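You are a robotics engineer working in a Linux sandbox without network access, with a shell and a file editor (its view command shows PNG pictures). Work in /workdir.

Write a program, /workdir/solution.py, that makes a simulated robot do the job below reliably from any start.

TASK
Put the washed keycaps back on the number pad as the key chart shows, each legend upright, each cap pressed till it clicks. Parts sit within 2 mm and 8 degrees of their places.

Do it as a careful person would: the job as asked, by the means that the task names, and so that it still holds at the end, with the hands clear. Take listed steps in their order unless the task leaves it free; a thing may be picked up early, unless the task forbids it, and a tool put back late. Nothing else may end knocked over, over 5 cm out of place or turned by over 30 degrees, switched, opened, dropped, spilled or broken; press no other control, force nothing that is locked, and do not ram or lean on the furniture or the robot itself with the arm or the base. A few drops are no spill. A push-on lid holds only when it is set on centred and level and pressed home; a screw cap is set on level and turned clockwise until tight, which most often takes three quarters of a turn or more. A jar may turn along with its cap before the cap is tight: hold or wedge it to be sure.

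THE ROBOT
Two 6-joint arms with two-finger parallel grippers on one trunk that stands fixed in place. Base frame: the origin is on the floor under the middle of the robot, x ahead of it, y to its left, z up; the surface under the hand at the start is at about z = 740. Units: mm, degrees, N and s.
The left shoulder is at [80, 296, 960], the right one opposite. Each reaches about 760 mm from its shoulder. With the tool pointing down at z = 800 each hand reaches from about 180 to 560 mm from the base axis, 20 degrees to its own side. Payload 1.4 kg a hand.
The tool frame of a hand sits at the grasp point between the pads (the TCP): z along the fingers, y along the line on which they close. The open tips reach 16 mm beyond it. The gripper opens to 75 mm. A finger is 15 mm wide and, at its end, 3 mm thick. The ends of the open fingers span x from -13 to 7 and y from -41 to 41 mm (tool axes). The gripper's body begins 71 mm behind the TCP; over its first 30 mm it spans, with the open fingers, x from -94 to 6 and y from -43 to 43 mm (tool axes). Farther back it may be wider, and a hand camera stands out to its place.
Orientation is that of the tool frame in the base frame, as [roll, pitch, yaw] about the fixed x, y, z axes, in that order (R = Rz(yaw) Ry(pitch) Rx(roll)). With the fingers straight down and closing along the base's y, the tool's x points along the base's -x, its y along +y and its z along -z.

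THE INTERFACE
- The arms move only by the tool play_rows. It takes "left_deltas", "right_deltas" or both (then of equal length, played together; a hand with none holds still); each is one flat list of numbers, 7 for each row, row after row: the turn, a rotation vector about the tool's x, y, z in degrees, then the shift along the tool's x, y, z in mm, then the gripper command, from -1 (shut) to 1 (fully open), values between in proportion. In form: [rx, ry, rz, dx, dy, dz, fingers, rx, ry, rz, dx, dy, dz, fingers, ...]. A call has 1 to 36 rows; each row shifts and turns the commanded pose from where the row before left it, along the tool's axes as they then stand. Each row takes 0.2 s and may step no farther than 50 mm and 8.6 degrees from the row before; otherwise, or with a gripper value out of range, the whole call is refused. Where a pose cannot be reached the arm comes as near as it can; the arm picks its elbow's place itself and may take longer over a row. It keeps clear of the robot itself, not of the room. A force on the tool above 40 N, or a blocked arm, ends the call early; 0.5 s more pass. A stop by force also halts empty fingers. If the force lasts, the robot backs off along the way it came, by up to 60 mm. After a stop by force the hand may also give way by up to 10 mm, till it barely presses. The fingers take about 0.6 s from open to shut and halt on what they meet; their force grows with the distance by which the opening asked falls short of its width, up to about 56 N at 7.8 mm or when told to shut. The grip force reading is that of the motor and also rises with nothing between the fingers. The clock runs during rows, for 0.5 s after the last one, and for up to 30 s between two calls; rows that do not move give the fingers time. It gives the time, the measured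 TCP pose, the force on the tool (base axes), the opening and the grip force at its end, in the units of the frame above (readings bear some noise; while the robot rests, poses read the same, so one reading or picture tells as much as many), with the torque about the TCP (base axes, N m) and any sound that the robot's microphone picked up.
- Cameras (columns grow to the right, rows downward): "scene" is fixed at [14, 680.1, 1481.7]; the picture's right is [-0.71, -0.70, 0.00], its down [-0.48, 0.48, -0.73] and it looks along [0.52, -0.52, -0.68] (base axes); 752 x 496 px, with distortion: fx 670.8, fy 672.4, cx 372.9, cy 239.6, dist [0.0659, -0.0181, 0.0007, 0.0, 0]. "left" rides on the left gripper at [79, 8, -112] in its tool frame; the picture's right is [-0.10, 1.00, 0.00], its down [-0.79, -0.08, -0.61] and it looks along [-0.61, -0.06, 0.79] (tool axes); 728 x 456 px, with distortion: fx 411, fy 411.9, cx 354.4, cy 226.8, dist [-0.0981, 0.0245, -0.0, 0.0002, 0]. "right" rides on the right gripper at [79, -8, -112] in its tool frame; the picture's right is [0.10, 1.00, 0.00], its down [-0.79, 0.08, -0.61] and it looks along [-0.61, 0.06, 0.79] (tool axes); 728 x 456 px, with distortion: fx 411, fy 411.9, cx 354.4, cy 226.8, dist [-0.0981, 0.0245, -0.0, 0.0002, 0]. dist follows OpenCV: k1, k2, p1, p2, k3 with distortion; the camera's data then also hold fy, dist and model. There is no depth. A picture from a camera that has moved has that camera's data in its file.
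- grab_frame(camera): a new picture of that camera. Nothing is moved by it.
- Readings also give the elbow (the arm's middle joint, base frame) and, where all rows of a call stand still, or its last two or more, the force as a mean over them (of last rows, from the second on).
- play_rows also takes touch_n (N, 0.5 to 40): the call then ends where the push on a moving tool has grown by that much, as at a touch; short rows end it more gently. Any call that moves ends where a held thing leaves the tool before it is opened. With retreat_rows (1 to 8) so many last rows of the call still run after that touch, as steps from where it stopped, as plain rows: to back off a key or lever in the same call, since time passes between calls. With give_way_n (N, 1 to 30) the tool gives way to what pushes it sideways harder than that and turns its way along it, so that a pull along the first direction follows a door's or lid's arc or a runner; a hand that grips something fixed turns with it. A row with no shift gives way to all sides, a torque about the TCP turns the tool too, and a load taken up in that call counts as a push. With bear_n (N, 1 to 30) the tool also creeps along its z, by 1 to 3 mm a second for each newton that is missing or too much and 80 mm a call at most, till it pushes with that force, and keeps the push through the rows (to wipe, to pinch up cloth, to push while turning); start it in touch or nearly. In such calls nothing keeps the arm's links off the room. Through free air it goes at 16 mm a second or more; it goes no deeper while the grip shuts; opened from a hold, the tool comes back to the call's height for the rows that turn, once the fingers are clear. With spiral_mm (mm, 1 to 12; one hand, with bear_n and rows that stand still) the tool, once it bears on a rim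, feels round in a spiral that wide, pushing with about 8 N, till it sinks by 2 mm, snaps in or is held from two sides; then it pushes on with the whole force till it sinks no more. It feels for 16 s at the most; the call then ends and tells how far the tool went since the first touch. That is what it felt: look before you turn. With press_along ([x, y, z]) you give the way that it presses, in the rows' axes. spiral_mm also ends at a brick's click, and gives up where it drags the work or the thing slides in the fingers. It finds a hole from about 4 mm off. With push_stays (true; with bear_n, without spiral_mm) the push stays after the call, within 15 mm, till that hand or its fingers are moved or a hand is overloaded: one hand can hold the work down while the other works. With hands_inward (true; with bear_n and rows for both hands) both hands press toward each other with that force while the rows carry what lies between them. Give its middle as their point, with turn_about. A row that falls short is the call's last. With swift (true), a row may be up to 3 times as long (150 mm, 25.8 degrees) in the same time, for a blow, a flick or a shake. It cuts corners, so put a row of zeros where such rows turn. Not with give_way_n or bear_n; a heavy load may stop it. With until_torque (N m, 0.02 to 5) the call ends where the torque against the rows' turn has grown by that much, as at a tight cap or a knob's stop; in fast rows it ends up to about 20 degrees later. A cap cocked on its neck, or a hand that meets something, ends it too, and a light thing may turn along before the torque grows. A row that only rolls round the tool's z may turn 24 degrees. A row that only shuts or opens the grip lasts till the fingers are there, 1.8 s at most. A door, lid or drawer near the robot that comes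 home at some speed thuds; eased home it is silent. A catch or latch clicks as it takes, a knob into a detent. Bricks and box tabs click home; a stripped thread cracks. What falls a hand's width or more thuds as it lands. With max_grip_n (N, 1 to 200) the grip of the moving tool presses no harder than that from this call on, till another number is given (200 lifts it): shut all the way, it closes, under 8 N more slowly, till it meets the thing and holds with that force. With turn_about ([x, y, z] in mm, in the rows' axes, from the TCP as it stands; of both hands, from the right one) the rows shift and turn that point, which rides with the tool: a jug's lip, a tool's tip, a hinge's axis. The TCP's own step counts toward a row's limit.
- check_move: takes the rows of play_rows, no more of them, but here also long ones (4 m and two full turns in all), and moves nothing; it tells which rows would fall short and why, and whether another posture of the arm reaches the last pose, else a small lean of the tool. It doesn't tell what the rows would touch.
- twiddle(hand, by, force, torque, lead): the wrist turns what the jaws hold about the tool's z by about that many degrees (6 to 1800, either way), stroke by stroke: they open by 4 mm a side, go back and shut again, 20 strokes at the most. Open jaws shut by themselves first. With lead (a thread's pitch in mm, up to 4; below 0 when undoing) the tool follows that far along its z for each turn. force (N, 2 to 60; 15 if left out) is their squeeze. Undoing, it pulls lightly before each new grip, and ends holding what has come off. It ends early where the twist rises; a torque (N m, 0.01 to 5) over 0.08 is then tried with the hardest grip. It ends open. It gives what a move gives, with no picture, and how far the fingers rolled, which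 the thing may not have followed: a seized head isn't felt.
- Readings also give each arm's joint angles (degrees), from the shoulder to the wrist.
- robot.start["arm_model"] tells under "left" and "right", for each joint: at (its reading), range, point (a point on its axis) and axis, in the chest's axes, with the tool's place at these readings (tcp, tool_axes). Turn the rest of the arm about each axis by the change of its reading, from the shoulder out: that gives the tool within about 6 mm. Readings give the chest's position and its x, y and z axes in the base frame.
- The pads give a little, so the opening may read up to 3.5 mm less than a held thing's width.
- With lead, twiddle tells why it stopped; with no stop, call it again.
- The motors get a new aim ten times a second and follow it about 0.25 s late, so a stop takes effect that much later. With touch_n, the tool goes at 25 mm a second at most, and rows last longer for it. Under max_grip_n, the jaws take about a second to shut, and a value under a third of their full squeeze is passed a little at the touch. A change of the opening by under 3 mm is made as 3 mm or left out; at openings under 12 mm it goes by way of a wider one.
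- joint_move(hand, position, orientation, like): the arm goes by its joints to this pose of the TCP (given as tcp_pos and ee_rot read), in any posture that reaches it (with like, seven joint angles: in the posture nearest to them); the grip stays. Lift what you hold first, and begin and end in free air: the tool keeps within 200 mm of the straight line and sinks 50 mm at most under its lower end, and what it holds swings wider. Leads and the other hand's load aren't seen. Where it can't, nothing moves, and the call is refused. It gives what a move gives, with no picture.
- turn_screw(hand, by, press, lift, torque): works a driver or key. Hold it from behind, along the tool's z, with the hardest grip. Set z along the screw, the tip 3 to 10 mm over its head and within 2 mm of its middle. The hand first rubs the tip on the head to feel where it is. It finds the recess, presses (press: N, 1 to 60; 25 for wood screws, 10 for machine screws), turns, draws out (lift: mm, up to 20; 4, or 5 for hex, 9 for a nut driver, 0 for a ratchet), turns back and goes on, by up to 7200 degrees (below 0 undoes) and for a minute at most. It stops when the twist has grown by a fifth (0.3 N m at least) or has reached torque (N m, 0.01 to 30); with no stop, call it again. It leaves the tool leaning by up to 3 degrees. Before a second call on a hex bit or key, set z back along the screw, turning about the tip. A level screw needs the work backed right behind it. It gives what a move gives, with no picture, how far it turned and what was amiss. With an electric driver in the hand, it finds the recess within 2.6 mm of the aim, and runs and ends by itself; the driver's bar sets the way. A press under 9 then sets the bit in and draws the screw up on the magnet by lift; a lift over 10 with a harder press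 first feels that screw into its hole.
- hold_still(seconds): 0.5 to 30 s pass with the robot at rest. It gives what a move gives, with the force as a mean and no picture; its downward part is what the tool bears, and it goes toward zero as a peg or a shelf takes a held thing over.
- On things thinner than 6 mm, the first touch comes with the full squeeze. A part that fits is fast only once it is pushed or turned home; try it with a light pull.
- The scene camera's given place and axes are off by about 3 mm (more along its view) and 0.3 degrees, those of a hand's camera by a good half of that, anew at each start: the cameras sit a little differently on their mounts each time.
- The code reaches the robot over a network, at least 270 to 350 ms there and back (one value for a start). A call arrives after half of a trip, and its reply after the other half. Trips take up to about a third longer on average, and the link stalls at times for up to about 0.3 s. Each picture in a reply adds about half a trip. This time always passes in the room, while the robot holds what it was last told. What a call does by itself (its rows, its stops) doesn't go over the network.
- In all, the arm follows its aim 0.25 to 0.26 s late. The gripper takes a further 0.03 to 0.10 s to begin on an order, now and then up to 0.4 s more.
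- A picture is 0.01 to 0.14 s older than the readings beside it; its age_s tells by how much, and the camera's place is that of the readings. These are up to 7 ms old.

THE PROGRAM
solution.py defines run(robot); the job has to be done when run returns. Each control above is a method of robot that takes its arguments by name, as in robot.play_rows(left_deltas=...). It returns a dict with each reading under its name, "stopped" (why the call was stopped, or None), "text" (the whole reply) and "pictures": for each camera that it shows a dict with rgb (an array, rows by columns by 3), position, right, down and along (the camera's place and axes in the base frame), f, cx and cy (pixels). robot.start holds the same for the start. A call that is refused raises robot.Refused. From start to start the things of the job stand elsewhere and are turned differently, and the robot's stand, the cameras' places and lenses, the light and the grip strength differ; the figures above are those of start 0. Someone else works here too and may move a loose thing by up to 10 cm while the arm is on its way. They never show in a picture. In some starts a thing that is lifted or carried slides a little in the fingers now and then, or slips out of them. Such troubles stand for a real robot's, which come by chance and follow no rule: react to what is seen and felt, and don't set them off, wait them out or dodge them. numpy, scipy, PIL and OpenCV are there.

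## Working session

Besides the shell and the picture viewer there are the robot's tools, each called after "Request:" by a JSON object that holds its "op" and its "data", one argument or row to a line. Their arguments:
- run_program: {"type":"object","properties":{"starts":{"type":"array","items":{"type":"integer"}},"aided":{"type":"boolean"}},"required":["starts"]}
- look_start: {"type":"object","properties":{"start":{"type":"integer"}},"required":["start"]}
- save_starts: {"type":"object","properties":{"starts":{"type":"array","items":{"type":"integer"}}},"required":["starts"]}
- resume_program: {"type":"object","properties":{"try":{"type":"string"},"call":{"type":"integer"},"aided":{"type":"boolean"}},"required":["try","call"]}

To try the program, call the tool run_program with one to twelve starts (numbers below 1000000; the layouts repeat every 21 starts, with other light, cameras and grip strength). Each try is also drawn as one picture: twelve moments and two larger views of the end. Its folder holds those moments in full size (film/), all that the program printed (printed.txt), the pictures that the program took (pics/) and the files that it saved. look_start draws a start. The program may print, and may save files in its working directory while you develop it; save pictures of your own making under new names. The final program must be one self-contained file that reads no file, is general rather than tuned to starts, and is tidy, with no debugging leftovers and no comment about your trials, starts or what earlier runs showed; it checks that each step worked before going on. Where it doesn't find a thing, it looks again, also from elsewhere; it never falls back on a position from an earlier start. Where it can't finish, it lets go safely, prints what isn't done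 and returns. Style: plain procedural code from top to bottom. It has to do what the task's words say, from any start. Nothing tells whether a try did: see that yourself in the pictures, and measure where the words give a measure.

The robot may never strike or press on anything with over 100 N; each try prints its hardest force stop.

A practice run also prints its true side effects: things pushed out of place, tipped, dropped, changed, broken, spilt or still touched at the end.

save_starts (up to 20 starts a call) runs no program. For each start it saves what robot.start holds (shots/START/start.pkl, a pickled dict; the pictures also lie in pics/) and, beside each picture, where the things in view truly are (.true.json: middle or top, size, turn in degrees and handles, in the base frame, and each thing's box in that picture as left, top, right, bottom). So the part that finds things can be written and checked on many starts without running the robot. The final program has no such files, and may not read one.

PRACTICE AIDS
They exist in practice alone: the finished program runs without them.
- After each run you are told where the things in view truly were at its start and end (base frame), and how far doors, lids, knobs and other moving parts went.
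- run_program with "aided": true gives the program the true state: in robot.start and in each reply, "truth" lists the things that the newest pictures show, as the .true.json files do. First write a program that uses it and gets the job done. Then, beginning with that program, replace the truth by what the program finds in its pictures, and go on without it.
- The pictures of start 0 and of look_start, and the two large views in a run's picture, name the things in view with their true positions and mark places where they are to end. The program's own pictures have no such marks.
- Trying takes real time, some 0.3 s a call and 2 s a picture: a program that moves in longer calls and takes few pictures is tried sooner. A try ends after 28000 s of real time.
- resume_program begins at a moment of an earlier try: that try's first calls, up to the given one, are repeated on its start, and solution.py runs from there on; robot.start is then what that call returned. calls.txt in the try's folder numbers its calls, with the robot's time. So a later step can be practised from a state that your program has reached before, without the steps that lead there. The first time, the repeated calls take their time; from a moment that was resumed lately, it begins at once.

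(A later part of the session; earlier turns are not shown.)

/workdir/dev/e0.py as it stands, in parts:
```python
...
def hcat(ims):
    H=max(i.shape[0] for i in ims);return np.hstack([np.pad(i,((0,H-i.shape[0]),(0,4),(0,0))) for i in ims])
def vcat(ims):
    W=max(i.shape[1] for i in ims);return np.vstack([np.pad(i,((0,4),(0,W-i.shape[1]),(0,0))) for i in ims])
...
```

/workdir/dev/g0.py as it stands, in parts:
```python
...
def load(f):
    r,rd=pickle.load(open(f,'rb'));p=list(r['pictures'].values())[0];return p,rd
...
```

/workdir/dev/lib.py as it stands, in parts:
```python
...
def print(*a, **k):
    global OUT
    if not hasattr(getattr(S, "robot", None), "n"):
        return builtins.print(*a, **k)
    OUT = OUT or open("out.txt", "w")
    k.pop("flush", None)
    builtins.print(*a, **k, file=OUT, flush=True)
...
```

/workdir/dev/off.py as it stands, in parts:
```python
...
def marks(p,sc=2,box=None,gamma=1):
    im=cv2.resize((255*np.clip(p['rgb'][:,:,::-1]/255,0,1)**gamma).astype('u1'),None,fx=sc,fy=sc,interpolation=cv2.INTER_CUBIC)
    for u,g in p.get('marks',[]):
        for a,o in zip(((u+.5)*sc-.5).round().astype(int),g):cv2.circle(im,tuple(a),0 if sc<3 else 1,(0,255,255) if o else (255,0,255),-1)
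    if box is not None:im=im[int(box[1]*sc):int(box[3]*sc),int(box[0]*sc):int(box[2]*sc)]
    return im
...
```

```bash
cd /workdir; for d in $(ls -d runs/* | tail -2); do echo == $d; grep -v "^   #\|miss\|reach\|   pad\|checkpoint\|held" $d/out.txt | cut -c1-150 | head -120; done
```

```text
== runs/021_start1
      search 0.87 655 [ -3.88  -0.53   0.05 519.08  86.07 742.65]
EXPLORE right [ 325.09 -182.12  867.83] worth 245 caps 13
EXPLORE right [ 542.94 -232.24  871.1 ] worth 245 caps 13
EXPLORE right [ 463.82 -243.36  869.39] worth 147 caps 16
EXPLORE left [338.93 379.85 867.83] worth 129 caps 16
EXPLORE left [542.94 367.76 871.1 ] worth 234 caps 18
EXPLORE left [558.71 299.9  871.25] worth 139 caps 18
EXPLORE left [463.82 356.64 869.39] worth 120 caps 18
EXPLORE left [347.34 259.53 867.83] worth 95 caps 19
CAP - time 58 [([539.0, 288.0, 746.0], 176.0, 0, [740.0, 752.0])]
  hover - left 270 28 cost 1.8 [543.07 291.5 ] yaw -5
  at cap [-4.44 -1.08  8.85] [ 0.18 -0.95  0.82] lift 0.3
  at cap [-0.84 -0.87  9.15] [ 0.11 -0.31 -2.12] lift -0.1
  GRIP h 9.2 excess 1.1 23.2
      REFIT 0.96 47 [ 0.58 -4.99  0.56  0.25  0.76  1.85] tip [ 0.36 -0.06  7.  ] True (0.83721274, array([ 0.25, -0.75]))
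  set down - left [450. 210.] yaw 80
CAP - time 104 [([450.0, 210.0, 746.0], -100.0, 0, [740.0, 752.0])]
  hover - left 270 28 cost 0.1 [449.09 210.54] yaw 81
  at cap [-1.54 -1.47  9.79] [ 0.14  0.52 -1.56] lift -0.7
  GRIP h 9.8 excess 0.3 23.0
      REFIT 0.98 55 [ 3.01  0.42 -1.95 -0.39 -0.05  0.02] tip [0.27 1.89 9.39] True (0.9338403, array([ 0.25, -1.25]))
  off seat [-0.05  0.34  0.03 -2.02 -0.86 14.85] F [-3.0, 2.7, -0.3] [([559.0, 71.0, 786.0], -91.0, 3, [779.0, 792.0])]
  off seat [ 0.03 -0.03  0.05 -0.43 -0.63 15.44] F [-1.0, 0.0, 0.4] [([561.0, 71.0, 786.0], -91.0, 3, [779.0, 793.0])]
  off seat [ 0.15  0.15  0.23 -0.31 -0.31 -2.23] F [-0.6, 0.6, 5.4] [([561.0, 71.0, 768.0], -90.0, 3, [762.0, 775.0])]
  clicked at 50
  SEATED - True (0.983267, array([0.25, 0.  ])) [([561.0, 71.0, 770.0], -90.0, 0, [764.0, 776.0])]
CAP * time 151 [([357.0, 375.0, 746.0], 168.0, 0, [740.0, 752.0])]
  hover * left 0 20 cost 5.4 [354.72 373.72] yaw -13
  at cap [-0.38 -1.2   9.67] [-0.48  0.46 -0.04] lift -0.3
  GRIP h 9.7 excess 1.1 23.4
      REFIT 0.94 47 [ 4.1  -0.52  0.43 -0.75  0.04  1.71] tip [0.64 0.5  7.64] True (0.925918, array([0.5 , 0.25]))
  set down * left [450. 240.] yaw 40
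CAP * time 186 [([453.0, 239.0, 746.0], -140.0, 0, [740.0, 752.0])]
  hover * left 270 28 cost 0.6 [451.9  241.13] yaw 42
  at cap [-2.76 -0.13 10.36] [ 0.43  0.4  -0.7 ] lift -0.7
  at cap [-1.18 -2.57  9.13] [-0.24  1.08 -0.74] lift -0.5
  GRIP h 9.1 excess 0.3 22.3
      REFIT 0.98 50 [ 0.12 -1.03  0.01 -0.13  1.48 -0.69] tip [ 0.3  -0.48  9.52] True (0.8690307, array([ 0.  , -0.75]))
  off seat [-0.19  0.48 -0.01 -1.27 -0.82 14.97] F [0.2, 0.5, 0.8] [([559.0, 90.0, 786.0], -90.0, 1, [779.0, 792.0])]
  off seat [-0.19  0.45 -0.03 -0.9  -0.95 15.06] F [-2.3, 0.3, -0.1] [([560.0, 90.0, 786.0], -90.0, 1, [779.0, 792.0])]
  off seat [-0.06  0.19  0.17  0.48 -0.38 -2.42] F [1.6, -0.2, 5.8] [([561.0, 90.0, 768.0], -90.0, 0, [762.0, 774.0])]
  clicked at 40
  SEATED * True (0.96879387, array([0.25, 0.  ])) [([561.0, 90.0, 770.0], -90.0, 0, [764.0, 776.0])]
CAP / time 243 [([438.0, 302.0, 746.0], -154.0, 0, [740.0, 752.0])]
  hover / left 270 28 cost 1.1 [437.07 303.29] yaw 26
  at cap [ 0.14 -0.38  9.01] [-0.13  0.21 -0.09] lift 0.0
  GRIP h 9.0 excess 0.9 23.8
      REFIT 0.94 48 [ 0.58 -1.71  0.54 -0.11  0.93  0.97] tip [ 0.33 -1.2   7.74] True (0.8414459, array([ 0.25, -0.75]))
  set down / left [450. 240.] yaw 180
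CAP / time 287 [([456.0, 237.0, 746.0], 0.0, 0, [740.0, 752.0])]
  hover / left 90 28 cost 1.5 [451.25 241.53] yaw -180
  at cap [-2.67 -0.36 10.15] [-0.01 -0.01 -0.5 ] lift -0.7
  at cap [-1.22 -0.97  9.91] [-0.17  0.27 -0.33] lift -0.5
  GRIP h 9.9 excess -0.0 23.1
  off seat [ 0.15  0.3  -0.2  -1.8  -1.17 14.93] F [0.5, -0.2, -1.3] [([559.0, 108.0, 786.0], 87.0, 0, [779.0, 792.0])]
  off seat [ 0.37 -0.23  0.01  0.28 -0.28 15.49] F [-0.3, -0.2, 0.5] [([561.0, 108.0, 786.0], 87.0, 0, [780.0, 792.0])]
  off seat [ 0.41 -0.41  0.03  0.16  0.01 -2.35] F [0.1, 0.0, 5.6] [([561.0, 109.0, 768.0], 88.0, 1, [762.0, 775.0])]
  clicked at 40
  SEATED / True (0.98452336, array([0.25, 0.  ])) [([562.0, 109.0, 770.0], 88.0, 0, [764.0, 776.0])]
CAP Num time 351 [([363.0, 133.0, 746.0], -89.0, 0, [740.0, 752.0])]
  hover Num left 0 28 cost 0.3 [362.33 134.35] yaw 2
  at cap [ 0.16 -0.45  8.91] [0.65 0.28 0.38] lift 0.2
  GRIP h 8.9 excess 0.3 23.2
  off seat [-0.24  0.14  0.13  0.34  1.02 14.48] F [-1.6, 0.8, -0.8] [([563.0, 128.0, 784.0], -91.0, 1, [778.0, 791.0])]
  off seat [-0.53 -0.74  0.13  4.83 -0.44  0.94] F [1.3, -0.1, 6.0] [([568.0, 127.0, 771.0], -91.0, 3, [764.0, 777.0])]
  NOT SEATED
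  off seat [-0.32  0.76  0.03 -1.32  0.58 14.49] F [-5.5, 2.9, -0.6] [([562.0, 128.0, 784.0], -91.0, 5, [777.0, 791.0])]
      REFIT 0.44 24 [ 1.66  6.44  3.48 -1.21 -0.5  -3.72] tip [ 0.21  0.8  12.41] False (0.5115082, array([-0.75, -1.  ]))
  off seat [-0.55  0.    0.01  3.17 -0.83  0.94] F [1.3, -0.6, 7.4] [([566.0, 127.0, 770.0], -91.0, 9, [763.0, 778.0])]
  NOT SEATED
  set down Num left [420. 120.] yaw -20
      REFIT 0.85 41 [ 0.71 12.53  0.38  0.08 -0.36 -1.75] tip [-1.97  0.49 10.16] False (0.8211196, array([1.75, 0.25]))
CAP Num time 433 [([421.0, 117.0, 746.0], -111.0, 0, [740.0, 752.0])]
  hover Num left 270 28 cost 0.1 [420.54 118.4 ] yaw 69
  at cap [ 0.05 -1.11  9.38] [ 0.24  0.2  -0.04] lift 0.1
  GRIP h 9.4 excess 0.3 22.9
  off seat [-0.21  0.07  0.25  0.13  1.5  15.83] F [-1.4, 0.0, -0.1] [([563.0, 129.0, 786.0], -89.0, 1, [780.0, 792.0])]
  off seat [-0.61  0.19  0.08 -0.41 -0.12 15.82] F [-2.5, 0.5, 0.3] [([562.0, 127.0, 786.0], -90.0, 1, [780.0, 792.0])]
  off seat [-0.61  0.28  0.08 -0.58 -0.15 -1.91] F [-0.6, -0.2, 7.2] [([562.0, 127.0, 768.0], -90.0, 1, [762.0, 775.0])]
  clicked at 40
  SEATED Num True (0.9463551, array([0.25, 0.  ])) [([562.0, 128.0, 770.0], -90.0, 0, [764.0, 776.0])]
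CAP + time 479 [([454.0, -62.0, 746.0], -145.0, 0, [740.0, 752.0])]
  hover + left 180 28 cost 0.2 [454.86 -61.31] yaw 126
  at cap [-1.91 -0.17 10.42] [-0.15 -0.69 -0.34] lift -0.2
  GRIP h 10.4 excess -0.0 22.8
  off seat [-0.01  0.17  0.2   0.14  1.02 14.21] F [-0.7, 0.9, -0.4] [([532.0, 72.0, 785.0], -91.0, 0, [779.0, 792.0])]
  off seat [-0.15  0.01  0.19  1.12  0.21 -3.04] F [-0.3, 0.7, 5.8] [([533.0, 71.0, 768.0], -91.0, 0, [762.0, 775.0])]
  clicked at 40
  SEATED + True (0.9752077, array([0.25, 0.  ])) [([533.0, 71.0, 770.0], -91.0, 0, [764.0, 776.0])]
CAP 9 time 517 [([594.0, -207.0, 746.0], -140.0, 0, [740.0, 752.0])]
  hover 9 right 0 20 cost 5.1 [ 590.05 -212.08] yaw 39
      search 0.59 139 [  0.26   0.38  -1.79 521.34  78.31 745.13]
  at cap [-0.47  1.33  8.29] [ 1.55 -0.04  2.03] lift 0.4
      search 0.10 34 [  1.65  -0.86  29.81 523.88  37.33 735.95]
  at cap [-0.07 -1.4   9.47] [ 0.2   0.13 -1.74] lift 0.5
  GRIP h 9.5 excess 1.7 22.6
      REFIT 0.78 35 [ 0.51 -2.73  2.3   3.3   0.22  5.01] tip [-2.97 -0.05  4.31] True (0.7981113, array([0.5, 0. ]))
      search 0.11 42 [ -1.5   -2.36  26.56 532.24  59.65 729.06]
  set down 9 right [480. -30.] yaw 40
      REFIT 0.87 39 [-0.1  -3.78  1.57  3.33  0.17  5.12] tip [-2.92 -0.1   4.25] True (0.75144404, array([0.5, 0. ]))
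      search 0.76 295 [  0.33  -0.05  -0.88 522.98  99.17 741.5 ]
CAP 9 time 569 [([483.0, -29.0, 746.0], -139.0, 0, [740.0, 752.0])]
  hover 9 left 270 28 cost 0.1 [481.6 -29.9] yaw 40
  at cap [ 0.58 -2.29  8.89] [-0.14 -0.17  1.62] lift -0.2
  at cap [-2.76  0.25  9.55] [ 0.87  0.32 -1.29] lift -0.3
  at cap [-1.33 -0.65  9.62] [ 0.13  1.46 -0.6 ] lift -0.2
  GRIP h 9.6 excess -0.3 25.0
      REFIT 0.94 44 [-0.78 -1.57 -0.83  0.13 -0.52  0.74] tip [0.08 1.53 8.6 ] False (0.6736365, array([ 0.  , -0.25]))
  set down 9 left [480. -30.] yaw 60
      REFIT 0.96 53 [-0.35 -0.99 -1.63  0.   -0.23  0.85] tip [0.1  1.3  8.47] True (0.7581424, array([ 0.  , -0.25]))
CAP 9 time 638 [([484.0, -33.0, 746.0], -119.0, 0, [740.0, 752.0])]
  hover 9 left 270 28 cost 0.1 [482.35 -33.43] yaw 62
  at cap [-0.36 -1.88  9.33] [-0.13  1.01 -1.59] lift 0.4
  GRIP h 9.3 excess -0.0 22.8
      REFIT 0.94 47 [-0.19  0.2  -3.4  -0.23 -0.54  0.39] tip [0.16 0.68 8.65] True (0.70743746, array([ 0. , -0.5]))
  off seat [ 0.13 -0.19  0.22  0.9   0.27 15.24] F [-0.2, -1.1, 0.1] [([545.0, 90.0, 785.0], -90.0, 0, [778.0, 791.0])]
  off seat [-0.16 -0.83  0.23  3.41 -0.88  9.69] F [-3.5, 1.3, 9.8] [([547.0, 89.0, 779.0], -90.0, 2, [773.0, 786.0])]
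  NOT SEATED
  off seat [-0.09  0.06  0.08  0.37 -0.36 14.39] F [0.2, 0.0, -1.0] [([544.0, 89.0, 784.0], -90.0, 2, [777.0, 790.0])]
  off seat [-0.08  0.33  0.01 -1.38 -0.1  -1.3 ] F [-3.1, 1.2, 6.8] [([543.0, 90.0, 768.0], -90.0, 1, [762.0, 775.0])]
== runs/021_start2
      search 0.86 472 [ -3.87   0.81  -0.45 516.3   38.09 744.74]
EXPLORE right [ 325.09 -182.22  867.83] worth 245 caps 11
EXPLORE right [ 542.94 -232.34  871.1 ] worth 202 caps 12
EXPLORE right [ 463.82 -243.46  869.39] worth 136 caps 14
EXPLORE left [338.93 379.75 867.83] worth 141 caps 15
EXPLORE left [542.94 367.66 871.1 ] worth 241 caps 16
EXPLORE left [558.71 299.8  871.25] worth 140 caps 18
EXPLORE left [463.82 356.54 869.39] worth 126 caps 18
CAP - time 49 [([541.0, -220.0, 746.0], -169.0, 0, [740.0, 752.0])]
  hover - right 270 36 cost 2.8 [ 538.51 -220.83] yaw 13
  at cap [-1.17  0.67 10.84] [ 0.04  1.51 -4.54] lift 0.2
  at cap [ 0.18  0.61 12.12] [-0.01 -0.31  5.19] lift -0.3
  at cap [-0.5   0.75 10.41] [ 0.02 -0.79  0.8 ] lift -0.3
  GRIP h 10.4 excess -0.1 23.1
  off seat [-0.13 -0.42  0.25 -0.93  1.61 12.9 ] F [4.0, 2.8, 0.5] [([560.0, 23.0, 784.0], -89.0, 1, [777.0, 790.0])]
  off seat [ 0.04  0.03  0.31 -1.46  0.44 15.36] F [-0.8, 0.5, -0.9] [([559.0, 22.0, 786.0], -88.0, 0, [780.0, 792.0])]
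  off seat [-0.01 -0.07 -0.14 -0.96 -0.9  15.58] F [-1.3, -0.6, 0.5] [([560.0, 21.0, 786.0], -89.0, 1, [780.0, 793.0])]
  off seat [ 0.06 -0.32 -0.22  0.38  0.22 -2.41] F [1.4, 2.1, 4.7] [([561.0, 22.0, 768.0], -89.0, 0, [762.0, 774.0])]
  clicked at 40
  SEATED - True (0.9766043, array([0.25, 0.  ])) [([561.0, 21.0, 770.0], -89.0, 0, [764.0, 776.0])]
CAP * time 131 [([546.0, 400.0, 746.0], 71.0, 0, [740.0, 752.0])]
  hover * left 0 20 cost 6.0 [544.25 404.69] yaw 73
  at cap [-1.01 -1.98  9.25] [ 0.05 -0.12  0.49] lift 0.0
  GRIP h 9.2 excess 0.2 21.2
      REFIT 0.86 49 [ 0.16  1.67  1.12  0.12 -0.03  0.84] tip [-1.17  0.07  8.07] True (0.9156585, array([0.25, 0.  ]))
  set down * left [480. 210.] yaw -60
CAP * time 172 [([479.0, 210.0, 746.0], -61.0, 0, [740.0, 752.0])]
  hover * left 90 28 cost 0.5 [476.72 207.76] yaw -60
  at cap [-0.67 -2.34 11.02] [0.09 0.11 0.48] lift 0.0
  at cap [0.3  0.52 9.05] [-0.02  0.32  0.34] lift 0.1
  GRIP h 9.1 excess 0.5 20.5
  off seat [-0.03 -0.03 -0.28 -1.9  -1.66 13.71] F [-5.4, 2.9, -0.6] [([559.0, 39.0, 784.0], -91.0, 0, [778.0, 790.0])]
  off seat [ 0.49 -0.37 -0.03 -0.86  0.1  14.03] F [-0.9, 0.6, -0.2] [([560.0, 40.0, 785.0], -91.0, 0, [778.0, 791.0])]
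  off seat [ 0.53 -0.35  0.09  0.16 -0.1  -2.25] F [-0.5, -0.1, 4.7] [([562.0, 40.0, 768.0], -91.0, 0, [762.0, 774.0])]
  clicked at 50
  SEATED * True (0.9632586, array([0.5, 0. ])) [([562.0, 40.0, 770.0], -91.0, 0, [764.0, 776.0])]
CAP / time 231 []
  hover / left 0 36 cost 1.0 [622.43 384.55] yaw 8
  at cap [0.58 0.51 9.26] [1.39 0.03 2.48] lift 0.7
  GRIP h 9.3 excess -0.4 22.3
  off seat [ 0.23 -0.04  0.09 -0.95 -0.93 14.52] F [-1.4, 0.6, 0.5] [([563.0, 58.0, 784.0], 92.0, 1, [777.0, 790.0])]
  off seat [ 0.71 -0.31  0.33 -0.12  0.9  14.87] F [-2.8, 1.3, -0.3] [([564.0, 60.0, 784.0], 93.0, 1, [777.0, 791.0])]
  off seat [ 0.44 -1.1   0.43  3.59 -0.76  1.65] F [-1.1, 0.8, 5.7] [([568.0, 58.0, 771.0], 93.0, 1, [764.0, 777.0])]
  NOT SEATED
      REFIT 0.92 47 [-0.64  4.21  0.53 -0.16 -0.23 -0.59] tip [0.23 0.12 9.59] True (0.9087081, array([0.75, 0.  ]))
  off seat [-0.77  4.11  0.56 -0.33 -0.59 15.21] F [0.2, 1.3, -0.1] [([564.0, 58.0, 785.0], 92.0, 3, [778.0, 792.0])]
  off seat [-2.07  1.54  0.35 -2.01 -0.15 -1.27] F [-2.4, 1.3, 8.7] [([562.0, 59.0, 768.0], 90.0, 3, [761.0, 775.0])]
  clicked at 30
  SEATED / True (0.98098314, array([0.25, 0.  ])) [([562.0, 59.0, 770.0], 90.0, 0, [764.0, 776.0])]
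CAP Num time 300 [([536.0, 195.0, 746.0], 56.0, 0, [740.0, 752.0])]
  hover Num left 0 20 cost 5.4 [535.85 196.27] yaw 56
  at cap [ 1.55 -0.81  9.83] [-0.18  0.14  0.  ] lift -0.3
  GRIP h 9.8 excess 0.2 22.0
  set down Num left [480. 210.] yaw -60
CAP Num time 336 [([482.0, 211.0, 746.0], -58.0, 0, [740.0, 752.0])]
  hover Num left 90 28 cost 0.4 [478.91 211.14] yaw -58
  at cap [ 0.26 -2.97  9.78] [ 0.45 -0.2  -0.61] lift -0.5
  at cap [ 0.38 -1.72 10.62] [ 0.77 -0.05  0.16] lift -0.6
  GRIP h 10.6 excess -0.4 22.5
  off seat [ 0.42  0.08 -0.08 -1.59 -1.04 14.6 ] F [2.3, -0.2, -0.2] [([560.0, 77.0, 785.0], -91.0, 0, [779.0, 792.0])]
  off seat [ 0.82 -0.29  0.16 -0.38  0.55 14.82] F [-1.8, 0.9, 0.5] [([561.0, 78.0, 786.0], -91.0, 1, [779.0, 792.0])]
  off seat [ 0.73 -0.49  0.15  0.77 -0.05 -2.48] F [-0.4, -0.9, 5.4] [([562.0, 78.0, 768.0], -91.0, 0, [762.0, 775.0])]
  clicked at 30
  SEATED Num True (0.9189899, array([0.25, 0.  ])) [([563.0, 77.0, 770.0], -91.0, 0, [764.0, 776.0])]
CAP + time 380 [([658.0, -239.0, 746.0], 25.0, 0, [740.0, 752.0])]
  hover + right 270 35 cost 6.3 [ 656.86 -242.94] yaw 115
  at cap [-0.93  1.26 11.55] [-0.57  0.12  0.51] lift -0.0
  at cap [-1.6  -0.69 11.08] [-0.54 -0.04 -0.11] lift -0.0
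  at cap [-1.13  0.58 11.16] [-0.48  0.08  0.3 ] lift 0.0
  at cap [ 1.22 -1.42 11.55] [-0.8  -0.03 -0.06] lift -0.1
  at cap [-1.11  0.53 10.39] [-0.39 -0.24 -0.07] lift 0.0
  GRIP h 10.4 excess -0.3 21.8
  set down + right [390. -60.] yaw 40
CAP + time 466 [([397.0, -57.0, 746.0], -51.0, 0, [740.0, 752.0])]
  hover + right 0 28 cost 0.5 [392.19 -60.21] yaw 40
  at cap [ 0.33 -1.88 11.09] [ 0.18  0.06 -0.24] lift -0.7
  at cap [-0.49 -0.42  9.82] [ 0.03  0.02 -0.35] lift -0.6
  GRIP h 9.8 excess -0.1 20.9
  off seat [-0.15  0.15  0.17 -3.05  1.55 12.83] F [5.7, 5.7, -0.4] [([531.0, 22.0, 783.0], -90.0, 1, [777.0, 790.0])]
  off seat [-0.22 -0.1   0.08 -0.6   0.21 16.25] F [-0.4, -0.6, 0.3] [([533.0, 21.0, 787.0], -90.0, 1, [780.0, 793.0])]
  off seat [ 0.12 -0.52  0.01  0.12  0.28 -2.1 ] F [-0.6, -0.6, 4.3] [([534.0, 21.0, 768.0], -90.0, 1, [762.0, 775.0])]
  clicked at 50
  SEATED + True (0.9662142, array([0.25, 0.  ])) [([534.0, 21.0, 770.0], -90.0, 0, [764.0, 776.0])]
CAP 9 time 526 [([414.0, 71.0, 746.0], -154.0, 0, [740.0, 752.0])]
  hover 9 left 270 28 cost 0.3 [412.22  72.  ] yaw 32
  at cap [ 0.01 -1.32  8.76] [ 0.31  1.34 -1.47] lift 0.4
  at cap [-2.15  0.33  9.31] [ 0.4   1.27 -0.34] lift 0.2
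  GRIP h 9.3 excess -0.1 22.4
  off seat [ 0.25 -0.13 -0.09 -0.9  -0.36 14.01] F [-2.4, 1.0, -1.4] [([544.0, 39.0, 784.0], -94.0, 2, [777.0, 790.0])]
  off seat [ 0.49  0.   -0.03 -0.86  0.28 -1.33] F [-0.8, 0.2, 6.0] [([544.0, 40.0, 768.0], -93.0, 1, [762.0, 775.0])]
  clicked at 40
  SEATED 9 True (0.92979896, array([0.25, 0.  ])) [([544.0, 39.0, 770.0], -93.0, 0, [764.0, 776.0])]
CAP 8 time 596 []
  hover 8 left 0 20 cost 4.9 [506.94 265.66] yaw 28
  at cap [ 0.99  0.56 10.27] [-1.31 -0.28 -1.31] lift -0.1
  GRIP h 10.3 excess -13.7 13.0
   DROPPED 8 [([511.0, 266.0, 746.0], 28.0, 0, [740.0, 752.0])]
   LOSE 8 [506.22 267.52 793.06]
  no cap or grasp for 8 [650.08 309.1 ]
EXPLORE left [467.78 299.8  869.39] worth 494 caps 12
CAP 8 time 624 [([511.0, 266.0, 746.0], 28.0, 0, [740.0, 752.0])]
  hover 8 left 0 20 cost 4.9 [508.19 266.84] yaw 28
  at cap [ 0.9  -1.13 10.07] [-1.53 -0.32 -1.64] lift 0.0
  GRIP h 10.1 excess -0.4 23.7
  set down 8 left [480. 210.] yaw -60
CAP 8 time 658 [([482.0, 209.0, 746.0], -60.0, 0, [740.0, 752.0])]
  hover 8 left 90 28 cost 0.5 [479.28 209.87] yaw -59
  at cap [-0.33 -2.58  9.69] [ 0.48 -0.79 -2.08] lift 0.8
  at cap [-0.41  1.03  9.88] [ 0.45 -0.72 -0.58] lift 0.6
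  GRIP h 9.9 excess -0.4 22.3
  off seat [ 0.08  0.03 -0.26 -1.11 -0.98 16.02] F [0.8, 0.6, 0.1] [([544.0, 57.0, 786.0], -92.0, 1, [779.0, 792.0])]
  off seat [ 0.38 -0.36 -0.05  0.01  0.01 16.33] F [-0.2, -0.6, -0.4] [([545.0, 58.0, 786.0], -92.0, 1, [780.0, 792.0])]
  off seat [ 0.44 -0.1  -0.08 -0.96  0.21 -1.43] F [0.2, 0.0, 6.9] [([544.0, 59.0, 768.0], -92.0, 1, [762.0, 775.0])]
  clicked at 40
  SEATED 8 True (0.9462383, array([0.5, 0. ])) [([544.0, 58.0, 770.0], -92.0, 0, [764.0, 776.0])]
```

```bash
cd /workdir && stat -c '%y %n' runs/021_start*/ck*.pkl | sort | awk '{print substr($2,1,8),$4}' | sed -n '1p;2p;13,15p;$p'; grep -A26 "CAP - time 58" runs/021_start1/out.txt | cut -c1-150; grep -A18 "CAP 8 time 596" runs/021_start2/out.txt | cut -c1-150;  grep -A52 "CAP Num time 351" runs/021_start1/out.txt | tail -36| cut -c1-150
```

```text
21:24:27 runs/021_start2/ck21.pkl
21:24:34 runs/021_start1/ck23.pkl
21:31:00 runs/021_start1/ck162.pkl
21:31:40 runs/021_start2/ck183.pkl
21:32:44 runs/021_start1/ck199.pkl
21:38:49 runs/021_start1/ck339.pkl
CAP - time 58 [([539.0, 288.0, 746.0], 176.0, 0, [740.0, 752.0])]
  hover - left 270 28 cost 1.8 [543.07 291.5 ] yaw -5
   #24 t 65 l 25 rows p [542.4, 294.4, 799.0] aim-q [-0.28  1.4  -0.7  -0.34 -0.78 -0.43] F [-5.3, -1.2, 1.2] w 35.0 0.0 
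      pad 0.66 116 shown 0.8 [ -0.45  -0.34  -1.46  -3.64 -13.78 -11.92]
      reach [ -0.07   0.09  -0.24  -0.99   0.21 -42.87]
   #26 t 69 l 11 rows p [541.7, 295.2, 770.0] aim-q [ 0.06  0.29 -0.12  0.06 -0.07 -0.18] F [2.0, 0.7, -0.2] w 35.0 0.0 
      miss [0.37 0.72 1.74] [-0.06 -0.29  0.12 -0.06  0.07  0.18]
      reach [ 0.05  0.03 -0.1  -0.49  0.3  -2.39]
   #27 t 72 l 11 rows p [540.9, 295.3, 768.5] aim-q [ 0.1  -0.    0.07 -0.21 -0.02  0.05] F [-2.7, -0.2, 0.0] w 35.0 0.1 
      miss [-0.43  0.82  0.28] [-0.1   0.   -0.07  0.21  0.02 -0.05]
      reach [-0.04 -0.   -0.02 -0.49 -0.29 -0.3 ]
      pad 0.62 76 shown 0.7 [-1.7  -0.84  1.29  7.32  4.47 -0.53]
  at cap [-4.44 -1.08  8.85] [ 0.18 -0.95  0.82] lift 0.3
      reach [-0.11  0.04 -0.41 -2.97 -0.59  1.48]
   #29 t 76 l 11 rows p [538.7, 292.0, 768.7] aim-q [ 0.08  0.14 -0.41  0.02  0.16  0.08] F [-3.2, -0.7, -0.5] w 35.0 0.1 
      miss [-1.66  0.02 -0.4 ] [-0.08 -0.14  0.41 -0.02 -0.16 -0.08]
      reach [-0.06 -0.07 -0.01  0.16 -1.08  0.63]
   #30 t 78 l  4 rows p [542.4, 292.8, 769.0] aim-q [ 0.04 -0.17  0.41  0.07 -0.21  0.04] F [1.7, 0.7, 0.0] w 35.0 0.0 
      reach [ 0.18 -0.01 -0.01 -0.63  1.47  0.28]
   #31 t 79 l  4 rows p [540.3, 292.6, 768.8] aim-q [-0.    0.02 -0.1   0.18 -0.19  0.06] F [-0.6, 1.0, -1.0] w 35.0 0.1 
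      reach [ 0.03 -0.04  0.01 -0.35 -0.    0.49]
      pad 0.57 71 shown 0.7 [-1.76 -0.83  1.69  8.06  5.41 -1.03]
  at cap [-0.84 -0.87  9.15] [ 0.11 -0.31 -2.12] lift -0.1
   #33 t 83 l  1 rows p [540.0, 292.4, 768.9] aim-q [ 0.    0.01 -0.07  0.07 -0.11  0.02] F [-0.3, -0.1, -0.3] w 14.8 23.2 
  GRIP h 9.2 excess 1.1 23.2
   #34 t 85 l  7 rows p [537.3, 291.9, 795.0] aim-q [-0.03 -1.45 -1.38  1.24 -0.1  -0.07] F [-0.7, -0.5, -3.9] w 14.8 23.2 
      held (0.7967888, array([-0.75, -3.  ])) w 14.8
CAP 8 time 596 []
  hover 8 left 0 20 cost 4.9 [506.94 265.66] yaw 28
   #279 t 601 l 12 rows p [513.1, 268.3, 800.4] aim-q [-0.14 -1.87  1.1  -0.89 -0.33  0.72] F [9.7, -0.4, -1.9] w 34.5 0.0 
      reach [ -0.08   0.06  -0.23   1.19  -0.17 -44.08]
   #281 t 605 l 11 rows p [513.0, 266.7, 771.0] aim-q [-0.08  0.17  0.12 -0.06 -0.05  0.03] F [0.9, 0.1, 0.4] w 34.5 0.1 
      miss [ 1.06 -0.52  1.77] [ 0.08 -0.17 -0.12  0.06  0.05 -0.03]
      reach [-0.03 -0.07  0.04  0.6  -0.68 -2.69]
   #282 t 608 l 11 rows p [512.0, 267.1, 770.0] aim-q [ 0.    0.29 -0.32  0.3   0.04  0.01] F [1.4, -0.8, 0.0] w 34.5 0.2 
      miss [ 0.11 -0.1   1.02] [-0.   -0.29  0.32 -0.3  -0.04 -0.01]
      reach [-0.06 -0.07  0.01  0.13 -0.14 -1.29]
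   #283 t 611 l 11 rows p [512.3, 266.7, 770.6] aim-q [-0.05  0.3  -0.17  0.12 -0.01 -0.13] F [0.2, -0.2, -1.0] w 34.5 0.1 
      miss [ 0.41 -0.5   1.64] [ 0.05 -0.3   0.17 -0.12  0.01  0.13]
      reach [-0.06 -0.08 -0.04  0.19 -0.47 -2.16]
   #284 t 614 l 11 rows p [511.3, 266.9, 768.9] aim-q [-0.07  0.    0.01 -0.16 -0.1  -0.12] F [0.8, 0.7, 0.5] w 34.5 0.1 
      miss [-0.59 -0.3  -0.04] [ 0.07 -0.   -0.01  0.16  0.1   0.12]
      reach [ 0.04  0.02 -0.04 -0.38  0.02  0.14]
  at cap [ 0.99  0.56 10.27] [-1.31 -0.28 -1.31] lift -0.1
   #286 t 617 l  1 rows p [512.6, 267.4, 771.0] aim-q [-0.09  0.17  0.23 -0.35 -0.37 -0.19] F [0.2, 1.3, 0.4] w 0.0 13.0 
  GRIP h 10.3 excess -13.7 13.0
   #169 t 373 l 11 rows p [357.5, 125.0, 768.8] aim-q [ 0.21 -0.25  0.26 -0.4   0.32  0.13] F [1.9, -1.0, -0.1] w 34.7 0.0 
      miss [-0.3   0.69 -1.03] [-0.21  0.25 -0.26  0.4  -0.32 -0.13]
      reach [ 0.02  0.17  0.02 -0.35  0.52  1.58]
   #170 t 375 l  4 rows p [358.9, 125.2, 768.8] aim-q [ 0.13 -0.05 -0.07  0.04 -0.01  0.09] F [-0.2, 0.5, -1.4] w 34.7 0.1 
      reach [-0.01  0.07  0.04  0.61  0.58  1.67]
   #171 t 378 l 11 rows p [356.5, 124.7, 769.2] aim-q [ 0.09 -0.06  0.07 -0.4   0.36  0.21] F [1.4, -1.3, -0.4] w 34.7 0.0 
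      miss [-1.33  0.4  -0.65] [-0.09  0.06 -0.07  0.4  -0.36 -0.21]
      reach [ 0.01  0.17  0.12 -1.02  0.36  1.06]
      pad 0.68 131 shown 0.6 [ 0.1  -2.07 -0.07 -0.07  1.35  1.11]
  at cap [ 0.16 -0.45  8.91] [0.65 0.28 0.38] lift 0.2
   #173 t 381 l  1 rows p [357.1, 125.3, 769.4] aim-q [ 0.22 -0.06  0.14 -0.49  0.33  0.14] F [-0.4, 0.6, 0.3] w 14.0 23.2 
  GRIP h 8.9 excess 0.3 23.2
   #174 t 384 l  7 rows p [358.9, 124.2, 801.7] aim-q [ 0.21 -1.19 -0.52  0.93  0.31  0.19] F [-0.4, 0.9, -4.0] w 14.0 23.3 
      held (0.82483125, array([0.5 , 0.25])) w 14.0
   #176 t 389 l 15 rows p [557.8, 126.6, 817.4] aim-q [-0.37  1.19 -0.63  0.77 -0.67 -0.59] F [-9.9, 2.6, 0.0] w 14.0 23.2 
      held (0.8214069, array([0.5 , 0.25])) w 14.0
      pad 0.89 848 shown 0.6 [-0.07  0.08 -0.01  1.57  0.56 -1.16]
      reach [-0.01  0.16  0.03 -3.35  0.7  -4.35]
   #178 t 393 l 11 rows p [562.6, 124.8, 811.0] aim-q [ 0.03 -0.18  1.01 -0.71  0.29  0.2 ] F [2.3, -1.7, 1.1] w 14.0 22.7 
      miss [ 2.08 -1.14  2.87] [-0.03  0.18 -1.01  0.71 -0.29 -0.2 ]
      reach [-0.06 -0.    0.14  2.49 -1.67 -1.29]
   #179 t 396 l 11 rows p [561.6, 125.5, 809.0] aim-q [ 0.1  -0.11  0.35 -0.12  0.33  0.08] F [1.5, -0.2, 0.3] w 13.7 22.5 
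      miss [ 1.17 -0.39  0.78] [-0.1   0.11 -0.35  0.12 -0.33 -0.08]
      reach [-0.09 -0.01  0.06  1.38 -0.66 -0.27]
   #180 t 398 l  4 rows p [560.8, 126.1, 808.7] aim-q [ 0.02  0.01 -0.02  0.11 -0.08 -0.02] F [-1.6, 0.8, -0.8] w 13.7 23.1 
      reach [-0.06  0.06 -0.01  0.43  0.26 -0.13]
      held (0.8294155, array([0.5 , 0.25])) w 13.7
      pad 0.86 900 shown 0.6 [ 0.06  0.05 -0.11 -0.05 -1.12  0.81]
  off seat [-0.24  0.14  0.13  0.34  1.02 14.48] F [-1.6, 0.8, -0.8] [([563.0, 128.0, 784.0], -91.0, 1, [778.0, 791.0])]
   #182 t 402 l 10 rows p [564.9, 124.3, 793.7] aim-q [-0.04  1.99  1.29 -1.2  -0.13  0.  ] F [1.3, -0.1, 6.0] w 13.7 23.0 
      held (0.761797, array([0.5, 0. ])) w 13.7
      pad 0.86 1034 shown 0.8 [ 0.08  0.04 -0.03 -0.2  -0.18 -1.88]
  off seat [-0.53 -0.74  0.13  4.83 -0.44  0.94] F [1.3, -0.1, 6.0] [([568.0, 127.0, 771.0], -91.0, 3, [764.0, 777.0])]
  NOT SEATED
   #184 t 404 l  3 rows p [565.1, 124.4, 795.1] aim-q [ 0.05  0.24 -0.08  0.04  0.11  0.11] F [-0.7, 0.1, 0.5] w 13.7 23.3 
   #185 t 407 l  7 rows p [563.2, 125.3, 811.1] aim-q [ 0.06 -1.97 -0.81  1.13  0.04  0.09] F [-0.3, -0.3, -4.1] w 13.7 23.0 
```

```bash
cd /workdir && cat > dev/q8.py <<'E'
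from off import *
import re
ims=[]
for run,idx in (('021_start1',(0,2,4,9)),('021_start2',(9,))):
    st,log=pickle.load(open(f'runs/{run}/log.pkl','rb'));L=open(f'runs/{run}/out.txt').read().split('\n')
    G=[i for i,l in enumerate(L) if 'GRIP' in l]
    for k in idx:
        if k>=len(G):continue
        g=G[k]
        if run.endswith('2'):g=[i for i in G if '-13.7' in L[i]][0]
        c=int(re.search(r'#(\d+)',L[g-1]).group(1));print(L[g-2][:70],L[g-1][:80],L[g])
        a=[d for d in log if d['call']==c-1][0];b=[d for d in log if d['call']>c][0]
        pa=dict(a['pic']);pa['marks']=pa['marks'][-1:] if 0 else pa['marks']
        ims.append(vcat([marks(pa,2,(295,115,415,235),.7),marks(dict(b['pic'],marks=[]),2,(295,115,415,235),.7)]))
cv2.imwrite('dev/v.png',hcat(ims))
E
rm dev/v.png; python3 dev/q8.py
```

```text
  at cap [-0.84 -0.87  9.15] [ 0.11 -0.31 -2.12] lift -0.1    #33 t 83 l  1 rows p [540.0, 292.4, 768.9] aim-q [ 0.    0.01 -0.07  0.07 -0.   GRIP h 9.2 excess 1.1 23.2
  at cap [-0.38 -1.2   9.67] [-0.48  0.46 -0.04] lift -0.3    #75 t 168 l  1 rows p [360.2, 379.5, 769.4] aim-q [-0.04 -0.38  0.58 -0.82  0   GRIP h 9.7 excess 1.1 23.4
  at cap [ 0.14 -0.38  9.01] [-0.13  0.21 -0.09] lift 0.0    #122 t 263 l  1 rows p [439.7, 305.9, 769.6] aim-q [-0.12  0.05 -0.04 -0.1  -   GRIP h 9.0 excess 0.9 23.8
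  at cap [-0.07 -1.4   9.47] [ 0.2   0.13 -1.74] lift 0.5    #253 t 549 r  1 rows p [591.3, -211.3, 762.4] aim-q [ 0.02 -0.88  0.82 -0.76    GRIP h 9.5 excess 1.7 22.6
  at cap [ 0.99  0.56 10.27] [-1.31 -0.28 -1.31] lift -0.1    #286 t 617 l  1 rows p [512.6, 267.4, 771.0] aim-q [-0.09  0.17  0.23 -0.35 -   GRIP h 10.3 excess -13.7 13.0
```

View /workdir/dev/v.png

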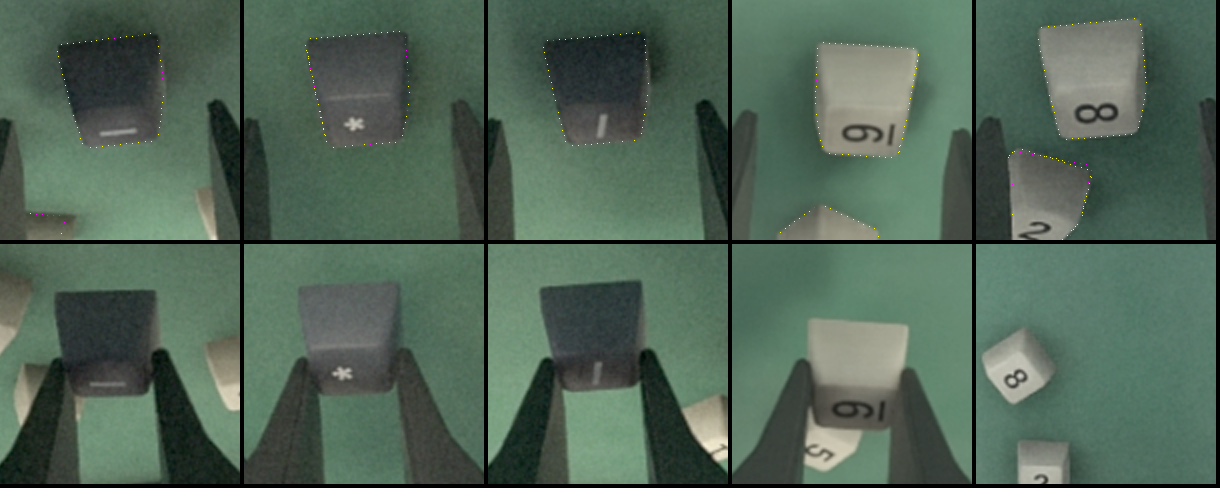

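```bash
cd /workdir && grep -B22 "#254 " runs/021_start1/out.txt | grep "#\|miss" | cut -c1-150; echo; for r in 021_start1 021_start2; do python3 - $r <<'E'
import sys,re,numpy as np,pickle
sys.path.insert(0,'dev')
from off import *
run=sys.argv[1];L=open(f'runs/{run}/out.txt').read().split('\n');st,log=pickle.load(open(f'runs/{run}/log.pkl','rb'))
aq=lambda l:np.array(re.search(r'aim-q \[(.*?)\]',l).group(1).split(),float)
pp=lambda l:np.array(re.search(r' p \[(.*?)\]',l).group(1).split(','),float)
for i,l in enumerate(L):
    if 'GRIP' in l:
        j=max(k for k in range(i-1) if L[k].startswith('   #'));c=int(re.search(r'#(\d+)',L[i-1]).group(1));d=[d for d in log if d['call']==c-1][0]
        ac=[x for x in L[j:i] if 'at cap' in x][-1]
        print(L[j].split()[4],'look',d['read'][:3,3]-pp(L[j]),'close',pp(L[i-1])-d['read'][:3,3],'before',aq(L[j])[1:4],'after',aq(L[i-1])[1:4],ac[9:28],l[7:25])
E
done
```

```text
   #247 t 534 r 11 rows p [592.9, -208.9, 767.1] aim-q [ 0.02  0.17 -0.05 -0.07 -0.13 -0.04] F [-9.1, -0.7, -0.3] w 35.0 0.0 
      miss [ 0.11 -0.52  1.21] [-0.02 -0.17  0.05  0.07  0.13  0.04]
   #248 t 538 r 11 rows p [592.4, -209.1, 765.2] aim-q [ 0.04 -0.12  0.11 -0.15 -0.17 -0.17] F [5.3, 0.9, 0.6] w 35.0 0.2 
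      miss [-0.38 -0.84 -0.66] [-0.04  0.12 -0.11  0.15  0.17  0.17]
   #250 t 542 r 11 rows p [591.3, -210.4, 765.3] aim-q [-0.06 -0.19  0.08 -0.36 -0.17 -0.31] F [-2.7, -0.5, 0.2] w 35.0 0.1 
      miss [-1.93  0.05 -1.59] [ 0.06  0.19 -0.08  0.36  0.17  0.31]
   #251 t 545 r 11 rows p [594.3, -210.1, 766.7] aim-q [-0.06 -1.04  2.08 -1.42 -0.18 -0.22] F [0.5, 1.1, -0.4] w 35.0 0.1 
      miss [ 1.07  0.3  -0.15] [ 0.06  1.04 -2.08  1.42  0.18  0.22]
   #253 t 549 r  1 rows p [591.3, -211.3, 762.4] aim-q [ 0.02 -0.88  0.82 -0.76 -0.18 -0.17] F [0.9, -0.3, 0.4] w 15.4 22.6 
   #254 t 551 r  7 rows p [592.3, -211.3, 791.1] aim-q [ 0.06 -2.76  0.97 -0.26 -0.11 -0.22] F [-0.2, 0.3, -3.4] w 15.4 22.6 

4 look [-0.98  1.17 -0.49] close [ 0.68 -1.37  0.59] before [ 0.02 -0.1   0.18] after [ 0.01 -0.07  0.07] [-0.84 -0.87  9.15] h 9.2 excess 1.1 2
4 look [-0.53  0.05 -0.39] close [ 0.63 -0.05  0.39] before [-0.04  0.13 -0.55] after [-0.02  0.05 -0.38] [-1.54 -1.47  9.79] h 9.8 excess 0.3 2
11 look [-0.31  0.03 -0.52] close [0.41 0.27 0.62] before [-0.41  0.61 -0.9 ] after [-0.38  0.58 -0.82] [-0.38 -1.2   9.67] h 9.7 excess 1.1 2
4 look [-0.83  0.37 -0.27] close [ 2.43 -0.47  1.07] before [ 0.06 -0.12 -0.26] after [ 0.02  0.16 -0.35] [-1.18 -2.57  9.13] h 9.1 excess 0.3 2
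4 look [-1.06  0.69 -0.28] close [ 1.16 -1.29  0.28] before [ 0.07 -0.07 -0.09] after [ 0.05 -0.04 -0.1 ] [ 0.14 -0.38  9.01] h 9.0 excess 0.9 2
11 look [-0.88  0.96 -0.24] close [ 0.88 -0.96  0.34] before [-0.03  0.18 -0.34] after [-0.01  0.19 -0.36] [-1.22 -0.97  9.91] h 9.9 excess -0.0 
11 look [ 0.2  -0.02 -0.03] close [0.4  0.62 0.23] before [-0.06  0.07 -0.4 ] after [-0.06  0.14 -0.49] [ 0.16 -0.45  8.91] h 8.9 excess 0.3 2
11 look [-0.54 -0.03 -0.2 ] close [ 0.34 -0.37  0.2 ] before [-0.25  0.44 -0.57] after [-0.25  0.44 -0.57] [ 0.05 -1.11  9.38] h 9.4 excess 0.3 2
11 look [-1.25  0.27  0.  ] close [ 1.05 -0.57  0.1 ] before [ 0.03  0.15 -0.26] after [ 0.05  0.13 -0.23] [-1.91 -0.17 10.42] h 10.4 excess -0.0
11 look [-0.85 -0.29  0.08] close [-2.15 -0.91 -4.38] before [-1.04  2.08 -1.42] after [-0.88  0.82 -0.76] [-0.07 -1.4   9.47] h 9.5 excess 1.7 2
4 look [-1.13  0.25 -0.43] close [ 1.43 -0.15  0.63] before [-0.03  0.01 -0.03] after [-0.04  0.1  -0.1 ] [-1.33 -0.65  9.62] h 9.6 excess -0.3 
11 look [-0.8  -0.1  -0.21] close [1.   0.4  0.21] before [-0.12  0.25 -0.03] after [-0.11  0.24 -0.03] [-0.36 -1.88  9.33] h 9.3 excess -0.0 
11 look [-1.11  0.88 -0.79] close [ 1.11 -1.08  0.89] before [ 0.09 -0.17  0.3 ] after [ 0.1  -0.17  0.3 ] [-1.35  0.48 10.06] h 10.1 excess -0.3
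11 look [-0.33 -0.12 -0.08] close [0.23 0.22 0.08] before [-0.24  0.51 -0.59] after [-0.22  0.48 -0.57] [ 0.23 -0.59  9.18] h 9.2 excess -0.0 
11 look [-0.05 -0.51  0.38] close [-0.45  0.21 -0.38] before [ 0.4  -0.64  0.73] after [ 0.36 -0.58  0.54] [-0.5   0.75 10.41] h 10.4 excess -0.1
11 look [ 0.93  0.32 -0.07] close [-0.93 -0.42  0.17] before [ 0.27 -0.53  0.37] after [ 0.28 -0.53  0.36] [-1.01 -1.98  9.25] h 9.2 excess 0.2 2
11 look [ 0.19 -0.22 -0.2 ] close [-0.29  0.22  0.2 ] before [-0.05  0.02 -0.1 ] after [-0.03 -0.01 -0.09] [0.3  0.52 9.05] [- h 9.1 excess 0.5 2
4 look [-0.4  -0.38 -0.41] close [0.6  0.48 0.51] before [-0.02  0.07 -0.21] after [ 0.   -0.   -0.07] [0.58 0.51 9.26] [1 h 9.3 excess -0.4 
4 look [ 0.77 -0.02 -0.11] close [-0.97  0.02  0.01] before [-0.05  0.02  0.16] after [-0.01 -0.08  0.21] [ 1.55 -0.81  9.83] h 9.8 excess 0.2 2
4 look [ 0.67 -0.39 -0.26] close [-0.67  0.29  0.26] before [ 0.14 -0.21  0.54] after [ 0.13 -0.2   0.53] [ 0.38 -1.72 10.62] h 10.6 excess -0.4
4 look [-0.8  -0.41  0.42] close [ 1.    0.41 -0.32] before [-0.28  0.51 -0.29] after [-0.21  0.36 -0.09] [-1.11  0.53 10.39] h 10.4 excess -0.3
11 look [-0.85 -0.16  0.74] close [ 0.95  0.06 -0.74] before [-0.13  0.1  -0.02] after [-0.14  0.11 -0.03] [-0.49 -0.42  9.82] h 9.8 excess -0.1 
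11 look [-0.68  0.75 -0.23] close [ 0.98 -0.95  0.53] before [ 0.01 -0.06 -0.11] after [ 0.04 -0.04 -0.05] [-2.15  0.33  9.31] h 9.3 excess -0.1 
11 look [ 0.7  -0.11 -0.  ] close [0.6  0.61 2.1 ] before [ 0.    0.01 -0.16] after [ 0.17  0.23 -0.35] [ 0.99  0.56 10.27] h 10.3 excess -13.
11 look [ 0.32 -0.47 -0.33] close [-0.32  0.47  0.43] before [-0.13  0.25 -0.25] after [-0.12  0.26 -0.27] [ 0.9  -1.13 10.07] h 10.1 excess -0.4
4 look [ 0.33 -0.26  0.28] close [-0.03  0.76 -0.18] before [ 0.08 -0.22 -0.  ] after [ 0.06 -0.16 -0.06] [-0.41  1.03  9.88] h 9.9 excess -0.4 
```

```bash
cd /workdir && for r in 021_start1 021_start2; do grep -B5 -A3 "clicked at" runs/$r/out.txt | grep "^   #" | sed 's/.*rows p//' | awk '{printf "%s\n",$0}' | sed 's/aim-q.*F//' | cut -c1-100 | sed -n '1,21p'; done
```

```text
 [555.2, 67.2, 790.1]  [-0.8, -0.6, 9.3] w 13.7 22.7 
 [555.8, 67.2, 789.3]  [-1.8, -0.3, 12.5] w 13.7 22.0 
 [555.9, 67.1, 788.4]  [-3.2, -0.4, 17.0] w 13.7 22.1 
 [555.8, 67.2, 786.6]  [-4.3, 0.7, 19.8] w 13.7 22.6 ['heard: snap']
 [555.4, 67.6, 791.0]  [-5.8, 3.3, 1.0] w 14.0 22.9 
 [555.4, 67.6, 791.0]  [-6.5, 2.2, 1.3] w 16.8 0.8 
 [554.5, 68.2, 814.8]  [0.1, -0.7, -3.1] w 16.8 0.1 
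 [559.6, 86.2, 790.7]  [1.9, -1.3, 10.9] w 13.7 22.0 
 [559.7, 86.6, 789.6]  [-0.1, -0.6, 14.1] w 13.7 22.0 
 [560.0, 86.8, 787.9]  [-1.7, -0.6, 17.7] w 13.7 22.4 ['heard: snap']
 [559.4, 87.2, 791.6]  [-8.4, 3.5, 0.8] w 13.7 22.1 
 [559.9, 87.5, 792.4]  [-8.8, 3.8, 0.3] w 16.8 0.0 
 [559.3, 87.5, 815.2]  [-0.5, 0.2, -3.9] w 16.8 0.0 
 [558.2, 105.5, 790.4]  [-0.6, -0.5, 10.1] w 13.7 22.5 
 [558.3, 105.5, 789.3]  [0.0, -0.6, 14.6] w 13.7 22.9 
 [558.5, 106.0, 787.6]  [-2.6, 0.1, 18.3] w 13.7 22.7 ['heard: snap']
 [558.4, 105.9, 791.2]  [-1.2, 0.4, 2.9] w 13.7 22.6 
 [558.7, 106.1, 791.2]  [1.4, 0.2, 2.0] w 16.8 0.0 
 [555.9, 106.7, 813.2]  [0.5, -0.9, -3.6] w 16.8 0.0 
 [560.2, 124.7, 790.3]  [-1.9, 0.1, 10.4] w 13.7 23.3 
 [560.4, 124.5, 789.2]  [0.0, -0.5, 14.8] w 13.7 22.5 
 [556.3, 26.9, 791.6]  [0.4, 1.3, 9.0] w 13.6 22.6 
 [556.4, 26.7, 791.0]  [1.0, 3.0, 11.5] w 13.6 23.5 
 [556.8, 26.9, 789.2]  [-4.1, -0.4, 14.8] w 13.6 22.7 ['heard: snap']
 [556.7, 26.6, 792.2]  [3.3, 3.6, 1.7] w 13.6 22.6 
 [556.4, 27.0, 792.4]  [-0.3, -0.8, 0.2] w 16.5 0.2 
 [554.3, 25.3, 814.5]  [0.2, -0.1, -3.3] w 16.5 0.1 
 [560.1, 39.0, 787.7]  [4.0, -2.9, 9.8] w 13.9 26.0 
 [560.2, 39.0, 786.7]  [1.3, -1.6, 12.8] w 13.9 26.1 
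 [560.5, 39.3, 786.3]  [0.4, -1.5, 16.3] w 13.9 26.2 
 [560.5, 39.5, 784.4]  [-1.2, 0.1, 18.6] w 13.9 26.2 ['heard: snap']
 [560.5, 39.4, 788.3]  [-0.5, 0.4, 1.9] w 13.9 26.4 
 [560.3, 39.5, 788.6]  [-9.8, 5.8, 0.3] w 16.8 0.2 
 [557.4, 41.1, 810.1]  [0.3, 0.4, -3.4] w 16.8 0.1 
 [555.8, 58.9, 788.5]  [-4.8, 2.2, 11.7] w 13.3 21.9 
 [556.6, 59.3, 786.8]  [-6.6, 2.8, 15.7] w 13.3 22.1 ['heard: snap']
 [556.4, 59.2, 789.7]  [-2.4, 1.0, 3.0] w 13.3 22.1 
 [556.5, 59.0, 789.7]  [1.0, -1.4, 0.8] w 16.2 0.5 
 [554.4, 60.0, 812.8]  [0.3, -0.4, -4.7] w 16.2 0.1 
 [560.8, 75.6, 788.8]  [-1.2, 0.7, 9.9] w 13.3 21.9 
 [561.9, 76.1, 787.1]  [0.4, -0.5, 12.7] w 13.3 22.2 ['heard: snap']
 [561.8, 75.9, 789.6]  [0.5, 0.0, 2.3] w 13.3 23.2 
```

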